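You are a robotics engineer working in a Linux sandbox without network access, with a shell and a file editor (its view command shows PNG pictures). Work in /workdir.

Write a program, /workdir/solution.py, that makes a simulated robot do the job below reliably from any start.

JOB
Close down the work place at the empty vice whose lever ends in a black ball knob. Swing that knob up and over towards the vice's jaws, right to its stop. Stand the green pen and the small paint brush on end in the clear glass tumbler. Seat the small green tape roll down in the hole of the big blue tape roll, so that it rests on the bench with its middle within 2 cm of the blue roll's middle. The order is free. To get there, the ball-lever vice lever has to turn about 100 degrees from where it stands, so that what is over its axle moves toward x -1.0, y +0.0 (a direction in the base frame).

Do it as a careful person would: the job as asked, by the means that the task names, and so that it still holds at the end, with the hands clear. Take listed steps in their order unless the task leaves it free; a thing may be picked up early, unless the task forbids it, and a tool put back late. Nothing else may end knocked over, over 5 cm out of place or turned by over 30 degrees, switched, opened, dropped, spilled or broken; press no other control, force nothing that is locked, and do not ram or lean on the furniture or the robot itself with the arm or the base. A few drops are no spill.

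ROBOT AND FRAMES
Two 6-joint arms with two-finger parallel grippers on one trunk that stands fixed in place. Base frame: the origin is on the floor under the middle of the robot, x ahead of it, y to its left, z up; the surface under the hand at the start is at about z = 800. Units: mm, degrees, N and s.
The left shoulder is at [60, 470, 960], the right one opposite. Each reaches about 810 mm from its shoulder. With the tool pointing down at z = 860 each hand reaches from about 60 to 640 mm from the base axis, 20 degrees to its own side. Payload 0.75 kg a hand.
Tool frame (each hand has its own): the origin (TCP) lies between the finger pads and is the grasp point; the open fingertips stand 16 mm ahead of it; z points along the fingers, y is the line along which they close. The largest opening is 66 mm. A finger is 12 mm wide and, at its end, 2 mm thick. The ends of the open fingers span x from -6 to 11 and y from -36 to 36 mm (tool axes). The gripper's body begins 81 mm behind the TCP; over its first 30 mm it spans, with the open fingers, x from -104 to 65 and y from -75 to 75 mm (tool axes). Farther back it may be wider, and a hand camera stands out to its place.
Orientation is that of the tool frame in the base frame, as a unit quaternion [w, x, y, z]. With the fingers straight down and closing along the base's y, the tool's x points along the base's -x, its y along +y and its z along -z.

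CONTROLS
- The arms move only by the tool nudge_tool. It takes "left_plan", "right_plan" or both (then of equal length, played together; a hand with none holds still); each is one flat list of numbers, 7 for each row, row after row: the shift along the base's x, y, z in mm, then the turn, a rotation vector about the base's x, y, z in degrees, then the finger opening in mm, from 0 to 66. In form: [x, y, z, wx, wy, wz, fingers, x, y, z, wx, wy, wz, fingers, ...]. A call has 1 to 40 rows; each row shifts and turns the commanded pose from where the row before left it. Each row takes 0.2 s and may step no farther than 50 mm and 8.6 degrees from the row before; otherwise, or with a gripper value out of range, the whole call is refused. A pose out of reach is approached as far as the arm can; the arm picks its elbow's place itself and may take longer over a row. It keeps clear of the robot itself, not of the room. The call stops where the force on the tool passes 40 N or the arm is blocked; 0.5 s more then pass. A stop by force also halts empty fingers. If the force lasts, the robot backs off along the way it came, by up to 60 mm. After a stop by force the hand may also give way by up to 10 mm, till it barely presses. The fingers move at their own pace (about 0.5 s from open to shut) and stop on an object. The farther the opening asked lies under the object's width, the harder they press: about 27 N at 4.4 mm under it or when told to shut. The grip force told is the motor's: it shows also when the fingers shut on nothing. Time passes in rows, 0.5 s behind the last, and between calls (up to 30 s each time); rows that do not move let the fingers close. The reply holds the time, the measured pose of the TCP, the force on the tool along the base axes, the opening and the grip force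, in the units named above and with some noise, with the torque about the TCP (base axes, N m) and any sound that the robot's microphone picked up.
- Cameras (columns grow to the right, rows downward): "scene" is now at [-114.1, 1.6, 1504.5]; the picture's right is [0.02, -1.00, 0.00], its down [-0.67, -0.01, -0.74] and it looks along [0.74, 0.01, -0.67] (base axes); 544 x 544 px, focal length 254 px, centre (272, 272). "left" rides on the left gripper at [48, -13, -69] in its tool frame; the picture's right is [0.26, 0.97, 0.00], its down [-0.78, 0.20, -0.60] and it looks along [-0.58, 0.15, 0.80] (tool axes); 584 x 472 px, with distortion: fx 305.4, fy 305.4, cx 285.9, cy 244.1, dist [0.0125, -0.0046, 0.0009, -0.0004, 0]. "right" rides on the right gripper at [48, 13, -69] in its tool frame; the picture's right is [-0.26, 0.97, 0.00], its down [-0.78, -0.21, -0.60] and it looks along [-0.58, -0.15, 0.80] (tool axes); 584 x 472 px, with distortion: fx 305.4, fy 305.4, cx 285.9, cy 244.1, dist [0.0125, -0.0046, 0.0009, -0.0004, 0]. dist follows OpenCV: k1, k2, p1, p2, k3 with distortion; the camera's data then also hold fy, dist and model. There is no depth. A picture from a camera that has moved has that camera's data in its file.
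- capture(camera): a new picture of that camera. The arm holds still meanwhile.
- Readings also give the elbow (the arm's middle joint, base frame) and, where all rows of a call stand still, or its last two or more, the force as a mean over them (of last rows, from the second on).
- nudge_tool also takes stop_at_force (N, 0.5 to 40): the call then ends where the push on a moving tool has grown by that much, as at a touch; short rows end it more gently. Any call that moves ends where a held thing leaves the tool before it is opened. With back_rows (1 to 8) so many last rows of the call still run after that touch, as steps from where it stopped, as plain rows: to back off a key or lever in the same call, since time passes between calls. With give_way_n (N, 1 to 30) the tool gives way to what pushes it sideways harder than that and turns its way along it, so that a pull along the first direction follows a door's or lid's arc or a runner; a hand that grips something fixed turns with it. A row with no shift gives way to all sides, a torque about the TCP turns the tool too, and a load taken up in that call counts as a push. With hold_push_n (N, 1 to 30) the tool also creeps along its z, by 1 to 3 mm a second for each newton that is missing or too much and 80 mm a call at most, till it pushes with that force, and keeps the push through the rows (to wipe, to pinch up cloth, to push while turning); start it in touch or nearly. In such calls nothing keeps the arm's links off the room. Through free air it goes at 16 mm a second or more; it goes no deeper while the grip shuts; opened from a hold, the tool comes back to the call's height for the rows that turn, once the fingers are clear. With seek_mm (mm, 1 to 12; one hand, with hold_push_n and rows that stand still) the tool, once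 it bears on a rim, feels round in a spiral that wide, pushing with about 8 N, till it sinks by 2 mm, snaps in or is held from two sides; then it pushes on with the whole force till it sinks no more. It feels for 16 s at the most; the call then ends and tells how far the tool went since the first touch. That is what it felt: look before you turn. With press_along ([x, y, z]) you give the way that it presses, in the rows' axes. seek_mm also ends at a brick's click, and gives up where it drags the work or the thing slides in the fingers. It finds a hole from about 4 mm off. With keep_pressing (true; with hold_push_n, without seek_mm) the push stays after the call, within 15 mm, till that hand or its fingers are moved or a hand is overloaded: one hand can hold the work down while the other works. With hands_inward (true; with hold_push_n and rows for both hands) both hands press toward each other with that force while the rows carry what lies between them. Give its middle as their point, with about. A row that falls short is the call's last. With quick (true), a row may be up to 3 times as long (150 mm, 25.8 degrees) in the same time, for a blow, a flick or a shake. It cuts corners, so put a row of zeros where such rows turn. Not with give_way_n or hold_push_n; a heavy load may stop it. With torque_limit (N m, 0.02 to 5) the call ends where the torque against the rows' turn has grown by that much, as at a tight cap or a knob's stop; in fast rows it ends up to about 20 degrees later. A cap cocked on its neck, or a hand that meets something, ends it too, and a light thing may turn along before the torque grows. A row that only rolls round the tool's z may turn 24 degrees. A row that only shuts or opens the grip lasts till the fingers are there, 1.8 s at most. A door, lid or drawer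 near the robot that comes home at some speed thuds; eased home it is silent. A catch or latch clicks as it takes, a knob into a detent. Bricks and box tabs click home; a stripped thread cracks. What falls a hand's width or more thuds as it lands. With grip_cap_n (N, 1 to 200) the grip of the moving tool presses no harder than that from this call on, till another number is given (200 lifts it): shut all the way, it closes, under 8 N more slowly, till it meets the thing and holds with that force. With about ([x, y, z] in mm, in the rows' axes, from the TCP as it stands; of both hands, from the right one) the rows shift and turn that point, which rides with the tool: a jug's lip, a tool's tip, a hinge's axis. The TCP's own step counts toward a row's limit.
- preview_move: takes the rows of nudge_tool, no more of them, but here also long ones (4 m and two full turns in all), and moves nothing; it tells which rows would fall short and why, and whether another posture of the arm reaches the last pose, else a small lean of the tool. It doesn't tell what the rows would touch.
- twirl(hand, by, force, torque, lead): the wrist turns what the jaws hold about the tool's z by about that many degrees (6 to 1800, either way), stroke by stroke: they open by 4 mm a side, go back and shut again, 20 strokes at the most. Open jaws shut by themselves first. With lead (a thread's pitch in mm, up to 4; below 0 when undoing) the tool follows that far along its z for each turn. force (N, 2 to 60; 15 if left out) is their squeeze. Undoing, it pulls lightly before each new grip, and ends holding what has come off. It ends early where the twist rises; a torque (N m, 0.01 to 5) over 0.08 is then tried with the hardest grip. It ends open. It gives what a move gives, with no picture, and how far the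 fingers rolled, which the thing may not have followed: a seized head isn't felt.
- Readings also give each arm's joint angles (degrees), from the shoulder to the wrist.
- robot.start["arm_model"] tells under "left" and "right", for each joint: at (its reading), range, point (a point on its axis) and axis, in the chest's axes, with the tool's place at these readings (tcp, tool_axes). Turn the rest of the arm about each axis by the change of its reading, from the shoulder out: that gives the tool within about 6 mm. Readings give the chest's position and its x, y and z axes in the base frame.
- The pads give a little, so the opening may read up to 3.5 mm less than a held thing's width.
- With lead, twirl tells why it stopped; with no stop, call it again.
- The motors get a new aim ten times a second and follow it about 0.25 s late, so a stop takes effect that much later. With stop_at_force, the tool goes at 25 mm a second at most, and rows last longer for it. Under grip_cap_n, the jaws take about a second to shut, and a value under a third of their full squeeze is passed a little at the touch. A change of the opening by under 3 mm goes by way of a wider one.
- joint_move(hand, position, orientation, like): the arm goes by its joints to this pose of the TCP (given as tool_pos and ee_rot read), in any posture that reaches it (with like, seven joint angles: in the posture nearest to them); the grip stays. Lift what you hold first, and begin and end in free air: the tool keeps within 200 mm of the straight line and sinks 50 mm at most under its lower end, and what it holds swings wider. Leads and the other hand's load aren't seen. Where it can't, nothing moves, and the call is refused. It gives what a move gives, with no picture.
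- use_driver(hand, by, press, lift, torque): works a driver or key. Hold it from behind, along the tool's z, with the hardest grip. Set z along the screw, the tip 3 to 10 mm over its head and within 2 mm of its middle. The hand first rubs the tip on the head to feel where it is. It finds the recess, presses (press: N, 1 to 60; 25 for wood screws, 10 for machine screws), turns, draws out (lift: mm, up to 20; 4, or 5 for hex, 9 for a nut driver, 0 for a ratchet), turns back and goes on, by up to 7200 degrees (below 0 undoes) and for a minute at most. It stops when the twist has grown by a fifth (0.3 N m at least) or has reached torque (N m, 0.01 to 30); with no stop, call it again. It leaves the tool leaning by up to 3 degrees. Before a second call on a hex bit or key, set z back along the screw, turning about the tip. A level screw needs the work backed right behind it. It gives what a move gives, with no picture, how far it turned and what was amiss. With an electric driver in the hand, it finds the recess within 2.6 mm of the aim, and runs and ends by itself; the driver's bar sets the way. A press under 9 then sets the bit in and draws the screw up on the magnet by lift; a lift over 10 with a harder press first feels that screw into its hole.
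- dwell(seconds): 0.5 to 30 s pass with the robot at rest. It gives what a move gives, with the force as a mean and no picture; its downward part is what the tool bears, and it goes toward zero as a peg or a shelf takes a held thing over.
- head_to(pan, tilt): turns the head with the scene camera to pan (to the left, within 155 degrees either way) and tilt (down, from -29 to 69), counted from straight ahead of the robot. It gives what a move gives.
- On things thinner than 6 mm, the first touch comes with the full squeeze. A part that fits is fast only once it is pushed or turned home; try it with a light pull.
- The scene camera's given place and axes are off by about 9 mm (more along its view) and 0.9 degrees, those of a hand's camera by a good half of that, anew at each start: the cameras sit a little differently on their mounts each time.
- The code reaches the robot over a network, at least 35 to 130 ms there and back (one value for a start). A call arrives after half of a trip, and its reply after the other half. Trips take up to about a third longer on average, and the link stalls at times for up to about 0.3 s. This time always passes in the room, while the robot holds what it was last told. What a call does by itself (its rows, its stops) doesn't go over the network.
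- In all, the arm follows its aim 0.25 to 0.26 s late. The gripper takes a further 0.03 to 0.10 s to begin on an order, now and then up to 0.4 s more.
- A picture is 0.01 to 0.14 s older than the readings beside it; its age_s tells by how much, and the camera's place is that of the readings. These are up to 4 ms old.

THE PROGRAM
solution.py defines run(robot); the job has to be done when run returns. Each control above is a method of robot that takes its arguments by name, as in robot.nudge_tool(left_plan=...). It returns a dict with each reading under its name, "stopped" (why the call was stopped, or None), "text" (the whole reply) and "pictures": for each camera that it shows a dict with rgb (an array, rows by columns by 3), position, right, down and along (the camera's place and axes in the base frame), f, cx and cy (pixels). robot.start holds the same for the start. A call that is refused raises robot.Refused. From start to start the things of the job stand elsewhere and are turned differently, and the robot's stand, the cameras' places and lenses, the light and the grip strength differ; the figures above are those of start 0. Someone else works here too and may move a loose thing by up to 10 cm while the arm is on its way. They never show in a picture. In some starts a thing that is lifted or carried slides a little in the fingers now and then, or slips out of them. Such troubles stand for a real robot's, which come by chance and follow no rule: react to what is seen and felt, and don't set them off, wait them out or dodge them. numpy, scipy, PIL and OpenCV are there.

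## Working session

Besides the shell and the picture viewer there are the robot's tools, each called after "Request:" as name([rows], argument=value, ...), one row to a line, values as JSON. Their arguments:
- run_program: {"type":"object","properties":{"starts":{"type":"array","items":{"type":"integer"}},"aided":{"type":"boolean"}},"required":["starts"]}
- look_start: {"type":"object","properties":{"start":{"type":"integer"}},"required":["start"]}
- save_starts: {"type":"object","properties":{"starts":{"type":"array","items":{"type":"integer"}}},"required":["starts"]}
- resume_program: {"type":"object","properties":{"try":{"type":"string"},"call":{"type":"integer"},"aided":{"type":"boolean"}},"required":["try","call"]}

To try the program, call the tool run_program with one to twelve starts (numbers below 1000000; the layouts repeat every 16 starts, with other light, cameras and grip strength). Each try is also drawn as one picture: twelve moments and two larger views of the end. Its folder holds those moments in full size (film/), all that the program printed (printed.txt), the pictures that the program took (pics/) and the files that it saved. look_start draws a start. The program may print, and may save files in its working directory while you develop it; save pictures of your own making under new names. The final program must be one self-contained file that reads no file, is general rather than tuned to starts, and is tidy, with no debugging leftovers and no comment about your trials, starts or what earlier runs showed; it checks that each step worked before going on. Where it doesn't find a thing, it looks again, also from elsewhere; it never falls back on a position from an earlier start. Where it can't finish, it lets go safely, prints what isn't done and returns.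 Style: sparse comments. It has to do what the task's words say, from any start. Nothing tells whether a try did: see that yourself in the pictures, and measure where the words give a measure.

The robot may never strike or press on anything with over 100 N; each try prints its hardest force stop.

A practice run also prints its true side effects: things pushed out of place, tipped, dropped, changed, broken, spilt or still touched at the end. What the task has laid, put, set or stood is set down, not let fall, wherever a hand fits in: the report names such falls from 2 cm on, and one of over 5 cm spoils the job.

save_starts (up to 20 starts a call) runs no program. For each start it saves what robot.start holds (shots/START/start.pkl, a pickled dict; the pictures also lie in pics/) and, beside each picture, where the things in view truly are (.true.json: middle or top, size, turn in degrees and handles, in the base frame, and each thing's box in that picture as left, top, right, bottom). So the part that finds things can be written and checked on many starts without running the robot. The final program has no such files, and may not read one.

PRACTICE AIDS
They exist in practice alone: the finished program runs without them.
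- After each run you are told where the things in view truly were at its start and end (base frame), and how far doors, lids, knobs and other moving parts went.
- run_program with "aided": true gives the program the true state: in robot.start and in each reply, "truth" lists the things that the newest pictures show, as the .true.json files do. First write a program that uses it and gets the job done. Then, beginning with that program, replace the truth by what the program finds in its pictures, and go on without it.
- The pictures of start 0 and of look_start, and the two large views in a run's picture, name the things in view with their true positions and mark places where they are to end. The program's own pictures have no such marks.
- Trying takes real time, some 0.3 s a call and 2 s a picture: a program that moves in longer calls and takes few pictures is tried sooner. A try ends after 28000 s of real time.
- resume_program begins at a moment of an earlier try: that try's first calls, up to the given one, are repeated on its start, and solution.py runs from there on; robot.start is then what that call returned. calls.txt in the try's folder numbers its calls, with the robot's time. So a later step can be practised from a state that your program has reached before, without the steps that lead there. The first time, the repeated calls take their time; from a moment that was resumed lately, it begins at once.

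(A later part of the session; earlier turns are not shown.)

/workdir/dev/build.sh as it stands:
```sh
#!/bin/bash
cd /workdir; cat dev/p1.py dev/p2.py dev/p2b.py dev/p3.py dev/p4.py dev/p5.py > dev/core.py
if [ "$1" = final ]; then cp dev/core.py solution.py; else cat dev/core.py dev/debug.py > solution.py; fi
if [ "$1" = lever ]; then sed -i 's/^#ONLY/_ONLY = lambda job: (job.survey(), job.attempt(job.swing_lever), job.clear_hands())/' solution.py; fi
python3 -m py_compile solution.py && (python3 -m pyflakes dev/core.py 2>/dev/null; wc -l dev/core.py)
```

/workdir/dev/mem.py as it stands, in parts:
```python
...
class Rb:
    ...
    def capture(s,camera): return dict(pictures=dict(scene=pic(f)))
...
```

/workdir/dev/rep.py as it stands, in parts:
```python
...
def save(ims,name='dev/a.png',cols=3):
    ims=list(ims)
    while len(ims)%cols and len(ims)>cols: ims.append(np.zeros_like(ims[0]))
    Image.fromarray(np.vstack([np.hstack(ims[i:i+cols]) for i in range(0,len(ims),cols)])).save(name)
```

View /workdir/dev/a.png

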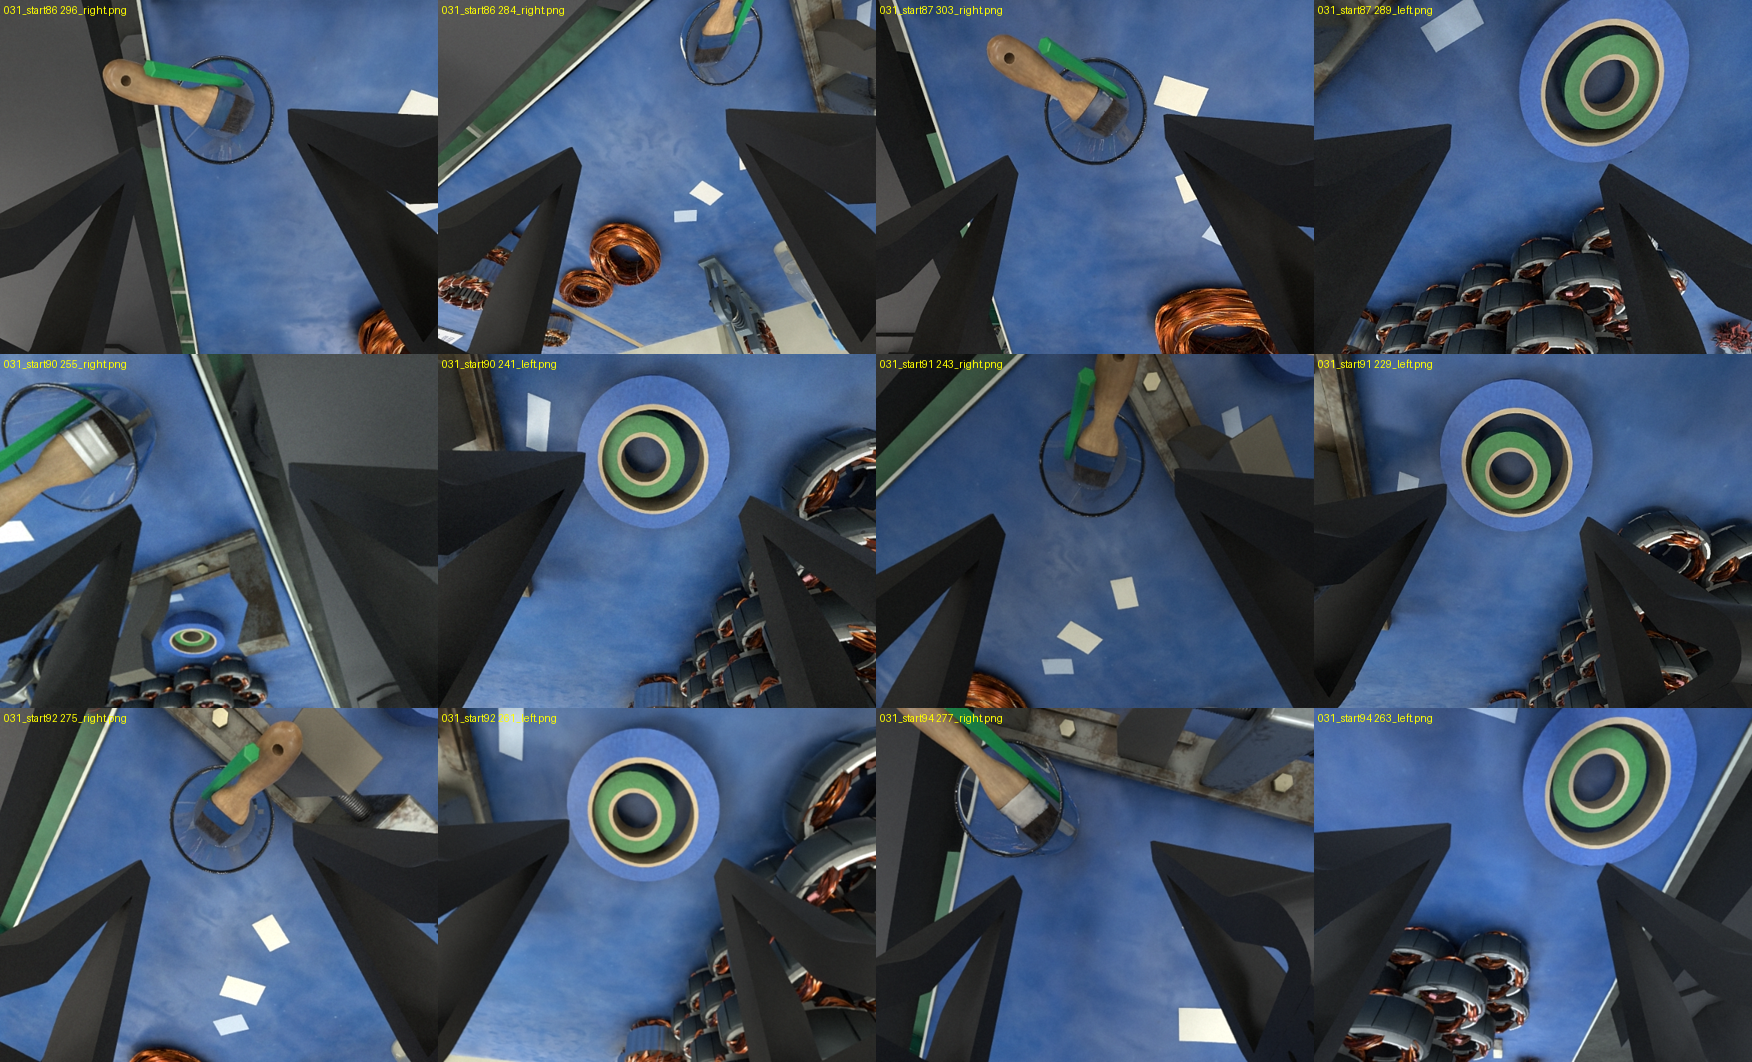

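```bash
cd /workdir && awk '{printf "%s:%s:%s ", $1,$2,substr($4,1,3)} END {print ""}' runs/031_start86/calls.txt | cut -d' ' -f120-200; ls runs/031_start86/pics/*.png | sed 's/.*\///' | tr '\n' ' ' | cut -d' ' -f50-90; python3 - <<'E'
from PIL import Image, ImageDraw
import numpy as np
ims=[]
for f in ['137_right','141_right','143_right','147_right','160_right','162_right','164_right']:
    im=Image.open(f'runs/031_start87/pics/{f}.png').convert('RGB').resize((438,354)); ImageDraw.Draw(im).text((4,4),f,fill=(255,255,0)); ims.append(np.array(im))
ims.append(np.array(Image.open('runs/031_start87/film/07_229s.png').convert('RGB').crop((200,180,544,458)).resize((438,354))))
Image.fromarray(np.vstack([np.hstack(ims[i:i+4]) for i in range(0,len(ims),4)])).save('dev/a.png')
E
```

```text
120:208.2:nud 121:210.0:nud 122:212.0:nud 123:214.7:nud 124:214.8:cap 125:216.8:nud 126:216.9:cap 127:219.3:nud 128:219.4:cap 129:226.3:nud 130:226.4:cap 131:228.4:nud 132:228.5:cap 133:230.9:nud 134:230.9:cap 135:234.8:nud 136:236.2:nud 137:237.6:nud 138:237.7:cap 139:239.5:nud 140:240.9:nud 141:242.2:nud 142:244.0:nud 143:245.8:nud 144:247.6:nud 145:250.6:nud 146:250.7:cap 147:252.6:nud 148:252.7:cap 149:255.1:nud 150:255.2:cap 151:259.4:nud 152:259.5:cap 153:261.5:nud 154:261.6:cap 155:263.8:nud 156:263.9:cap 157:268.1:nud 158:268.1:cap 159:270.1:nud 160:270.2:cap 161:272.6:nud 162:272.7:cap 163:276.3:nud 164:276.4:cap 165:278.2:nud 166:279.6:nud 167:281.0:nud 168:282.3:nud 169:283.7:nud 170:285.1:nud 171:286.9:nud 172:288.7:nud 173:288.8:cap 174:291.9:nud 175:291.9:cap 176:295.1:nud 177:295.1:cap 178:297.2:nud 179:299.0:nud 180:300.8:nud 181:302.5:nud 182:304.3:nud 183:306.3:nud 184:309.5:nud 185:309.6:cap 186:311.6:nud 187:311.6:cap 188:314.1:nud 189:314.1:cap 190:320.9:nud 191:325.5:nud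 192:325.6:cap 193:327.8:nud 194:327.9:cap 195:331.8:nud 196:331.9:cap 197:336.0:nud 198:336.0:cap 199:338.1:nud 200:339.4:nud
133_right.png 135_right.png 146_right.png 148_right.png 150_right.png 153_right.png 155_right.png 157_right.png 161_right.png 170_right.png 173_right.png 175_right.png 177_right.png 179_right.png 181_right.png 184_right.png 186_right.png 188_right.png 190_right.png 200_right.png 202_right.png 204_right.png 213_right.png 215_right.png 218_right.png 221_left.png 223_left.png 226_left.png 228_left.png 238_left.png 240_left.png 242_left.png 245_left.png 261_left.png 263_left.png 265_left.png 267_left.png 269_left.png 272_left.png 275_right.png 277_right.png
```

View /workdir/dev/a.png

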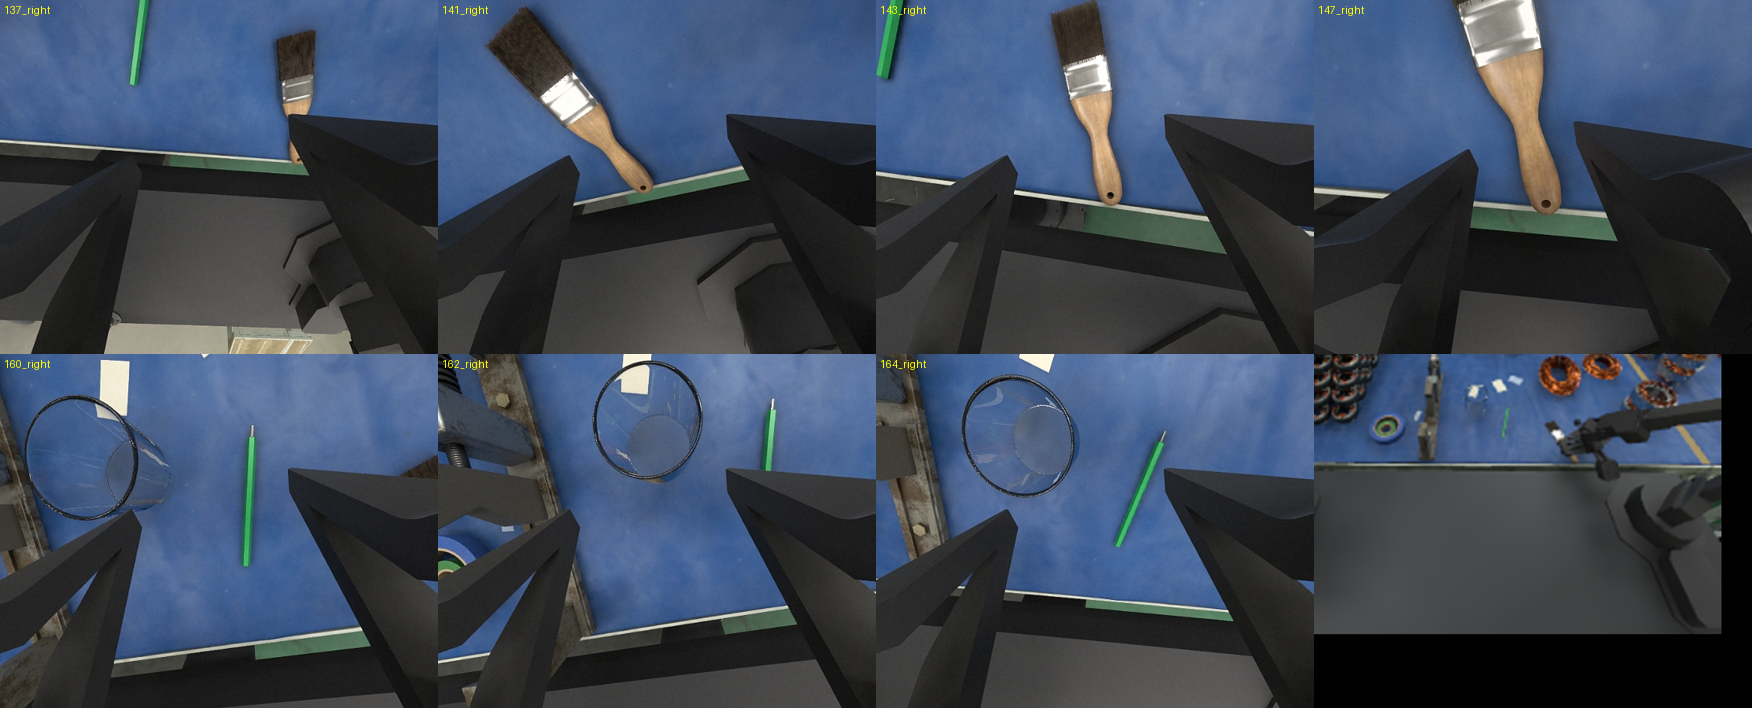

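```bash
cd /workdir && dev/build.sh
```

```text
1475 dev/core.py
```

Request:
run_program(starts=[87,86], aided=true)

```text
start 87: the program ran to its end; ended at 471 s after 276 calls; force stops 0; side effects: none; picture: runs/032_start87/film.png
truly, at the start (base frame, mm): ball-lever vice lever middle [620.0, 113.0, 924.0], turned to 100.0 degrees (shut 0.0, open 100.0); green pen middle [371.0, -144.0, 804.0], turned -15.0 degrees; tumbler middle [419.0, -40.0, 846.0], turned -33.0 degrees; paint brush middle [285.0, -234.0, 806.0], turned 23.0 degrees; insulating tape middle [257.0, 450.0, 809.0], turned -171.0 degrees; ball-lever vice jaw middle [433.0, 113.0, 879.0], slid to -12.0 (shut -14.0, open 2.0); masking tape middle [329.0, 255.0, 812.0], turned 180.0 degrees; insulation slip middle [394.0, 165.0, 800.0], turned 170.0 degrees; wound stator middle [478.0, 408.0, 898.0], turned -179.0 degrees; wound stator middle [522.0, 408.0, 935.0], turned 91.0 degrees; wound stator middle [434.0, 409.0, 861.0], turned 179.0 degrees; wound stator middle [566.0, 408.0, 972.0], turned -90.0 degrees; wound stator middle [390.0, 408.0, 824.0], turned -89.0 degrees; insulation slip middle [509.0, -36.0, 800.0], turned 160.0 degrees; wound stator middle [522.0, 408.0, 861.0], turned 178.0 degrees; wound stator middle [566.0, 407.0, 898.0], turned 89.0 degrees
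truly, at the end (base frame, mm): ball-lever vice lever middle [526.0, 113.0, 925.0], turned to -6.0 degrees (shut 0.0, open 100.0); green pen middle [393.0, -40.0, 872.0], turned -63.0 degrees; tumbler middle [419.0, -40.0, 846.0], turned -33.0 degrees; paint brush middle [408.0, -24.0, 876.0], turned -53.0 degrees; insulating tape middle [330.0, 256.0, 809.0], turned 157.0 degrees; slotted stator middle [391.0, -610.0, 908.0], turned -117.0 degrees; wound stator middle [471.0, 500.0, 898.0], turned -88.0 degrees; wound stator middle [514.0, 500.0, 935.0], turned 179.0 degrees; wound stator middle [427.0, 499.0, 861.0], turned -91.0 degrees; wound stator middle [478.0, 408.0, 898.0], turned -179.0 degrees; wound stator middle [434.0, 409.0, 861.0], turned 179.0 degrees; wound stator middle [522.0, 408.0, 935.0], turned 91.0 degrees; wound stator middle [558.0, 500.0, 972.0], turned -92.0 degrees; wound stator middle [383.0, 499.0, 824.0], turned -90.0 degrees; wound stator middle [390.0, 408.0, 824.0], turned -89.0 degrees; wound stator middle [566.0, 408.0, 972.0], turned -90.0 degrees
truly, parts that move: ball-lever vice lever turns from 0 (shut) to 100 (open) degrees: 100 at the start, -6 to 100 on the way, -6 at the end; ball-lever vice jaw slides from -14 (shut) to 2 (open) mm: -12 at the start, -12 to 0.7 on the way, 0.7 at the end; spray trigger turns from 0 (shut) to 20 (open) degrees: -0 at the start, -0 to -0 on the way, -0 at the end
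the right arm stopped: stopped in row 10 (right hand): the held thing left the tool; the commanded pose is now the measured one
the pen has moved
The work place is closed down.

start 86: the program ran to its end; ended at 446 s after 253 calls; force stops 0; side effects: none; picture: runs/032_start86/film.png
truly, at the start (base frame, mm): ball-lever vice lever middle [620.0, 113.0, 924.0], turned to 100.0 degrees (shut 0.0, open 100.0); green pen middle [456.0, -143.0, 804.0], turned -69.0 degrees; tumbler middle [294.0, -15.0, 846.0], turned 39.0 degrees; paint brush middle [296.0, -332.0, 806.0], turned -66.0 degrees; insulating tape middle [249.0, 363.0, 809.0], turned -179.0 degrees; ball-lever vice jaw middle [433.0, 113.0, 879.0], slid to -12.0 (shut -14.0, open 2.0); masking tape middle [343.0, 250.0, 812.0], turned -180.0 degrees; insulation slip middle [394.0, 165.0, 800.0], turned 170.0 degrees; wound stator middle [522.0, 409.0, 935.0], turned 91.0 degrees; wound stator middle [478.0, 408.0, 898.0], turned -179.0 degrees; wound stator middle [566.0, 408.0, 972.0], turned -90.0 degrees; wound stator middle [434.0, 409.0, 861.0], turned 179.0 degrees; wound stator middle [390.0, 408.0, 824.0], turned -89.0 degrees; insulation slip middle [509.0, -36.0, 800.0], turned 160.0 degrees; wound stator middle [566.0, 407.0, 898.0], turned 90.0 degrees; wound stator middle [522.0, 409.0, 861.0], turned 178.0 degrees
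truly, at the end (base frame, mm): ball-lever vice lever middle [526.0, 113.0, 925.0], turned to -6.0 degrees (shut 0.0, open 100.0); tumbler middle [294.0, -15.0, 846.0], turned 39.0 degrees; paint brush middle [277.0, -6.0, 876.0], turned -31.0 degrees; insulating tape middle [342.0, 248.0, 809.0], turned -166.0 degrees; slotted stator middle [391.0, -610.0, 908.0], turned -117.0 degrees; wound stator middle [471.0, 500.0, 898.0], turned -88.0 degrees; wound stator middle [514.0, 500.0, 935.0], turned 179.0 degrees; wound stator middle [427.0, 499.0, 861.0], turned -91.0 degrees; wound stator middle [478.0, 408.0, 898.0], turned -179.0 degrees; wound stator middle [434.0, 409.0, 861.0], turned 179.0 degrees; wound stator middle [522.0, 409.0, 935.0], turned 91.0 degrees; wound stator middle [558.0, 500.0, 972.0], turned -92.0 degrees; wound stator middle [383.0, 500.0, 824.0], turned -90.0 degrees; wound stator middle [390.0, 408.0, 824.0], turned -89.0 degrees; wound stator middle [566.0, 408.0, 972.0], turned -90.0 degrees; slotted stator middle [395.0, -610.0, 836.0], turned -170.0 degrees
truly, parts that move: ball-lever vice lever turns from 0 (shut) to 100 (open) degrees: 100 at the start, -6 to 100 on the way, -6 at the end; ball-lever vice jaw slides from -14 (shut) to 2 (open) mm: -12 at the start, -12 to 0.7 on the way, 0.7 at the end; spray trigger turns from 0 (shut) to 20 (open) degrees: -0 at the start, -0 to -0 on the way, -0 at the end
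the brush is not in the hand
The work place is closed down.
```

```bash
cd /workdir && grep -n "not in the hand" -B22 runs/032_start86/dbg.txt | cut -c1-190 | head -40; cat > solution.py <<'E'
def run(robot):
    r = robot.start
    print(*[(k, r[k]) for k in ('right_tool_pos', 'right_ee_rot', 'right_ft_force', 'right_wrist_torque', 'right_opening', 'right_gripper_force', 'right_joint angles', 'stopped') if k in r])
    r = robot.capture(camera='right')
    print([(t['name'], t['centre'], t.get('yaw'), t.get('tilt')) for t in r.get('truth') or [] if t['name'] in ('paint brush', 'green pen')])
E
```

```text
68- 89 picking  -> (right [ 285.9 -299.5  816.5] # 102.00)
69- 90   move l [ 260.  484. 1149.] err [ 0.9 -0.8 -0.7] dq [ 2  5 -2  1  3  3] F [12  0  8] o 66.0 t 161.0
70- 91   move r [260. -44. 989.] err [ 1.9 -0.2  1.6] dq [-2  0 -4 -1  3  4] F [ -7 -14  -3] o 66.0 t 166.1
71- 93   move r [306. -21. 997.] err [-0.6 -0.6  0. ] dq [ 1 -2  3 -1 -1 -3] F [-14 -20  -7] o 66.0 t 168.2
72- 95   move r [258.   2. 990.] err [0.5 0.2 0.6] dq [-1  2 -6  1  5  0] F [ -6 -23  -7] o 66.0 t 170.9
73- 96 search  -> <tumbler [294.5 -10.3 893.7] ax[100   0   0] s0.82>
74- 97   move r [ 305. -293.  900.] err [1.4 1.2 1.1] dq [-1 -2 -2  1 -3 -2] F [ 6  7 -4] o 66.0 t 175.8
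75- 99   move r [ 246. -324.  892.] err [ 0.6  1.  -0.6] dq [ 1  4 -3 -1  1  4] F [ 8 10 -2] o 66.0 t 178.3
76-101   move r [ 300. -360.  949.] err [-0.7  0.4 -1.3] dq [ 2  0  2 -1 -3  3] F [  0   1 -10] o 66.0 t 180.8
77-102 search  -> <brush [ 288.2 -303.5  807.1] ax[ 41 -91   0] s0.88>
78-102 picking  -> (right [ 285.6 -297.5  816.7] # 102.00)
79-103   move r [ 284. -300.  856.] err [-1.1 -2.  -0.2] dq [-2 -2  4  2 -1 -1] F [-1 -1  5] o 43.9 t 183.9
80-104   move r [ 286. -297.  857.] err [-0.   0.8  0.4] dq [ 1  1 -2  0  2  0] F [ -7 -10   1] o 43.9 t 185.3
81-105 confirm  -> <brush [ 287.7 -302.6  807.1] ax[ 41 -91   0] s0.81>
82-106   move r [ 286. -295.  825.] err [1.2 2.1 1.5] dq [ 2  1 -6  0  5  3] F [2 2 6] o 43.9 t 187.3
83-107   move r [ 285. -297.  824.] err [-0.6 -0.1  0.4] dq [ 0 -1  1  2  1 -3] F [ 6 11 -7] o 43.9 t 188.7
84-108   move r [ 285. -297.  818.] err [-0.1  0.1  0.9] dq [ 0 -5  4 -1 -6  1] F [ 1  3 10] o 43.9 t 190.0
85-109   TRUE paint brush [295.0, -333.0, 806.0] 1 -65.0 [799.0, 813.0] None
86-109   squeeze (0,) o 15.7 gf 32.9 shift [-2.5 -1.4 -0. ]
87-110   TRUE paint brush [294.0, -326.0, 806.0] 0 -68.0 [800.0, 812.0] None
88-110   HAND brush true [ 7. -3. 48.] pitch 81 len 48 model pitch 24 len 27
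89-110   move r [ 282. -298.  857.] err [-0.7  0.4 -0.4] dq [ 0 -2  2  3 -4 -1] F [ -1  -1 -11] o 0.0 t 193.6
90:110 check_load RAISED Trouble('the brush is not in the hand')
91:110 pick RAISED Trouble('the brush is not in the hand')
```

Request:
resume_program(try="031_start87", call=131, aided=true)

```text
start 87: the program ran to its end; ended at 226 s after 1 calls; force stops 0; side effects: none; picture: runs/033_start87/film.png
truly, at the start (base frame, mm): ball-lever vice lever middle [620.0, 113.0, 924.0], turned to 100.0 degrees (shut 0.0, open 100.0); green pen middle [371.0, -144.0, 804.0], turned -15.0 degrees; tumbler middle [419.0, -40.0, 846.0], turned -33.0 degrees; paint brush middle [285.0, -234.0, 806.0], turned 23.0 degrees; insulating tape middle [257.0, 450.0, 809.0], turned -171.0 degrees; ball-lever vice jaw middle [433.0, 113.0, 879.0], slid to -12.0 (shut -14.0, open 2.0); masking tape middle [329.0, 255.0, 812.0], turned 180.0 degrees; insulation slip middle [394.0, 165.0, 800.0], turned 170.0 degrees; wound stator middle [478.0, 408.0, 898.0], turned -179.0 degrees; wound stator middle [522.0, 408.0, 935.0], turned 91.0 degrees; wound stator middle [434.0, 409.0, 861.0], turned 179.0 degrees; wound stator middle [566.0, 408.0, 972.0], turned -90.0 degrees; wound stator middle [390.0, 408.0, 824.0], turned -89.0 degrees; insulation slip middle [509.0, -36.0, 800.0], turned 160.0 degrees; wound stator middle [522.0, 408.0, 861.0], turned 178.0 degrees; wound stator middle [566.0, 407.0, 898.0], turned 89.0 degrees
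truly, at the end (base frame, mm): ball-lever vice lever middle [620.0, 113.0, 924.0], turned to 100.0 degrees (shut 0.0, open 100.0); green pen middle [371.0, -144.0, 804.0], turned -15.0 degrees; tumbler middle [419.0, -40.0, 846.0], turned -33.0 degrees; paint brush middle [294.0, -319.0, 806.0], turned 18.0 degrees; insulating tape middle [327.0, 256.0, 809.0], turned -170.0 degrees; slotted stator middle [394.0, -610.0, 836.0], turned -170.0 degrees; slotted stator middle [391.0, -610.0, 908.0], turned -117.0 degrees; copper coil hank middle [585.0, -380.0, 833.0], turned 175.0 degrees; wound stator middle [471.0, 500.0, 898.0], turned -88.0 degrees; insulation slip middle [575.0, -208.0, 800.0], turned -120.0 degrees; wound stator middle [514.0, 500.0, 935.0], turned 179.0 degrees; wound stator middle [427.0, 499.0, 861.0], turned -91.0 degrees; insulation slip middle [543.0, -139.0, 800.0], turned -160.0 degrees; wound stator middle [478.0, 408.0, 898.0], turned -179.0 degrees; wound stator middle [434.0, 409.0, 861.0], turned 179.0 degrees; wound stator middle [522.0, 408.0, 935.0], turned 91.0 degrees
truly, parts that move: ball-lever vice lever turns from 0 (shut) to 100 (open) degrees: 100 at the start, 100 to 100 on the way, 100 at the end; ball-lever vice jaw slides from -14 (shut) to 2 (open) mm: -12 at the start, -12 to -12 on the way, -12 at the end
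('right_tool_pos', [260.5, -334.7, 816.5]) ('right_ee_rot', [-0.028, 0.985, 0.124, 0.119]) ('right_ft_force', [-0.9, -1.8, 14.9]) ('right_wrist_torque', [-0.12, 0.4, -0.04]) ('right_opening', 43.7) ('right_gripper_force', 0.0) ('right_joint angles', [37.4, -4.7, 0.0, 152.4, -12.6, 19.2, -145.4]) ('stopped', None)
[('green pen', [371.0, -144.0, 804.0], -15.0, 0), ('paint brush', [294.0, -319.0, 806.0], 18.0, 0)]
```

Request:
resume_program(try="031_start87", call=132, aided=true)

```text
start 87: the program ran to its end; ended at 227 s after 1 calls; force stops 1, the hardest at 40 N; side effects: brush is still touched; picture: runs/034_start87/film.png
truly, at the start (base frame, mm): ball-lever vice lever middle [620.0, 113.0, 924.0], turned to 100.0 degrees (shut 0.0, open 100.0); green pen middle [371.0, -144.0, 804.0], turned -15.0 degrees; tumbler middle [419.0, -40.0, 846.0], turned -33.0 degrees; paint brush middle [285.0, -234.0, 806.0], turned 23.0 degrees; insulating tape middle [257.0, 450.0, 809.0], turned -171.0 degrees; ball-lever vice jaw middle [433.0, 113.0, 879.0], slid to -12.0 (shut -14.0, open 2.0); masking tape middle [329.0, 255.0, 812.0], turned 180.0 degrees; insulation slip middle [394.0, 165.0, 800.0], turned 170.0 degrees; wound stator middle [478.0, 408.0, 898.0], turned -179.0 degrees; wound stator middle [522.0, 408.0, 935.0], turned 91.0 degrees; wound stator middle [434.0, 409.0, 861.0], turned 179.0 degrees; wound stator middle [566.0, 408.0, 972.0], turned -90.0 degrees; wound stator middle [390.0, 408.0, 824.0], turned -89.0 degrees; insulation slip middle [509.0, -36.0, 800.0], turned 160.0 degrees; wound stator middle [522.0, 408.0, 861.0], turned 178.0 degrees; wound stator middle [566.0, 407.0, 898.0], turned 89.0 degrees
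truly, at the end (base frame, mm): ball-lever vice lever middle [620.0, 113.0, 924.0], turned to 100.0 degrees (shut 0.0, open 100.0); green pen middle [371.0, -144.0, 804.0], turned -15.0 degrees; tumbler middle [419.0, -40.0, 846.0], turned -33.0 degrees; paint brush middle [294.0, -318.0, 806.0], turned 18.0 degrees; insulating tape middle [327.0, 256.0, 809.0], turned -170.0 degrees; slotted stator middle [394.0, -610.0, 836.0], turned -170.0 degrees; slotted stator middle [391.0, -610.0, 908.0], turned -117.0 degrees; copper coil hank middle [585.0, -380.0, 833.0], turned 175.0 degrees; wound stator middle [471.0, 500.0, 898.0], turned -88.0 degrees; insulation slip middle [575.0, -208.0, 800.0], turned -120.0 degrees; wound stator middle [514.0, 500.0, 935.0], turned 179.0 degrees; wound stator middle [427.0, 499.0, 861.0], turned -91.0 degrees; insulation slip middle [543.0, -139.0, 800.0], turned -160.0 degrees; wound stator middle [478.0, 408.0, 898.0], turned -179.0 degrees; wound stator middle [434.0, 409.0, 861.0], turned 179.0 degrees; wound stator middle [522.0, 408.0, 935.0], turned 91.0 degrees
truly, parts that move: ball-lever vice lever turns from 0 (shut) to 100 (open) degrees: 100 at the start, 100 to 100 on the way, 100 at the end; ball-lever vice jaw slides from -14 (shut) to 2 (open) mm: -12 at the start, -12 to -12 on the way, -12 at the end
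('right_tool_pos', [260.4, -332.8, 816.5]) ('right_ee_rot', [-0.03, 0.984, 0.126, 0.122]) ('right_ft_force', [-2.8, -2.3, 1.4]) ('right_wrist_torque', [0.16, -0.18, 0.15]) ('right_opening', 16.0) ('right_gripper_force', 33.0) ('right_joint angles', [37.7, -4.7, 0.0, 152.5, -12.7, 18.6, -145.3]) ('stopped', 'stopped in row 2 (right hand): the force on the tool passed its limit at 40 N (the readings are from after the stop); the commanded pose is now the measured one')
[('green pen', [371.0, -144.0, 804.0], -15.0, 0), ('paint brush', [294.0, -318.0, 806.0], 18.0, 0)]
```

Request:
resume_program(try="031_start86", call=143, aided=true)

```text
start 86: the program ran to its end; ended at 246 s after 1 calls; force stops 0; side effects: none; picture: runs/035_start86/film.png
truly, at the start (base frame, mm): ball-lever vice lever middle [620.0, 113.0, 924.0], turned to 100.0 degrees (shut 0.0, open 100.0); green pen middle [456.0, -143.0, 804.0], turned -69.0 degrees; tumbler middle [294.0, -15.0, 846.0], turned 39.0 degrees; paint brush middle [296.0, -332.0, 806.0], turned -66.0 degrees; insulating tape middle [249.0, 363.0, 809.0], turned -179.0 degrees; ball-lever vice jaw middle [433.0, 113.0, 879.0], slid to -12.0 (shut -14.0, open 2.0); masking tape middle [343.0, 250.0, 812.0], turned -180.0 degrees; insulation slip middle [394.0, 165.0, 800.0], turned 170.0 degrees; wound stator middle [522.0, 409.0, 935.0], turned 91.0 degrees; wound stator middle [478.0, 408.0, 898.0], turned -179.0 degrees; wound stator middle [566.0, 408.0, 972.0], turned -90.0 degrees; wound stator middle [434.0, 409.0, 861.0], turned 179.0 degrees; wound stator middle [390.0, 408.0, 824.0], turned -89.0 degrees; insulation slip middle [509.0, -36.0, 800.0], turned 160.0 degrees; wound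 stator middle [566.0, 407.0, 898.0], turned 90.0 degrees; wound stator middle [522.0, 409.0, 861.0], turned 178.0 degrees
truly, at the end (base frame, mm): ball-lever vice lever middle [620.0, 113.0, 924.0], turned to 100.0 degrees (shut 0.0, open 100.0); green pen middle [453.0, -137.0, 804.0], turned -75.0 degrees; tumbler middle [294.0, -15.0, 846.0], turned 39.0 degrees; paint brush middle [277.0, -6.0, 876.0], turned -29.0 degrees; insulating tape middle [342.0, 246.0, 809.0], turned -168.0 degrees; insulation slip middle [509.0, -36.0, 800.0], turned 160.0 degrees; insulation slip middle [543.0, -139.0, 800.0], turned -160.0 degrees; insulation slip middle [575.0, -208.0, 800.0], turned -120.0 degrees; ball-lever vice jaw middle [433.0, 113.0, 879.0], slid to -12.0 (shut -14.0, open 2.0); insulation slip middle [394.0, 165.0, 800.0], turned 170.0 degrees; wound stator middle [471.0, 500.0, 898.0], turned -88.0 degrees; copper coil hank middle [585.0, -380.0, 833.0], turned 175.0 degrees; wound stator middle [427.0, 499.0, 861.0], turned -91.0 degrees; wound stator middle [514.0, 500.0, 935.0], turned 179.0 degrees; wound stator middle [478.0, 408.0, 898.0], turned -179.0 degrees; wound stator middle [434.0, 409.0, 861.0], turned 179.0 degrees
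truly, parts that move: ball-lever vice lever turns from 0 (shut) to 100 (open) degrees: 100 at the start, 100 to 100 on the way, 100 at the end; ball-lever vice jaw slides from -14 (shut) to 2 (open) mm: -12 at the start, -12 to -12 on the way, -12 at the end
('right_tool_pos', [437.7, -86.3, 859.3]) ('right_ee_rot', [0.078, 0.792, -0.593, 0.126]) ('right_ft_force', [-0.8, -1.8, -8.8]) ('right_wrist_torque', [0.28, -0.29, 0.11]) ('right_opening', 0.0) ('right_gripper_force', 24.4) ('right_joint angles', [50.9, 50.6, 0.0, 49.9, -14.9, 88.2, -53.9]) ('stopped', None)
[('green pen', [453.0, -137.0, 804.0], -75.0, 120), ('paint brush', [277.0, -6.0, 876.0], -29.0, 55)]
```

```bash
cd /workdir && dev/build.sh final && cmp solution.py runs/029_start74/solution.py && echo identical; python3 - <<'E'
from PIL import Image, ImageDraw
import numpy as np
ims=[]
for f in ['157_right','161_right','170_right','177_right','181_right','186_right','190_right','200_right']:
    im=Image.open(f'runs/031_start86/pics/{f}.png').convert('RGB').resize((438,354)); ImageDraw.Draw(im).text((4,4),f,fill=(255,255,0)); ims.append(np.array(im))
Image.fromarray(np.vstack([np.hstack(ims[i:i+4]) for i in range(0,len(ims),4)])).save('dev/a.png')
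E
```

```text
1475 dev/core.py
identical
```

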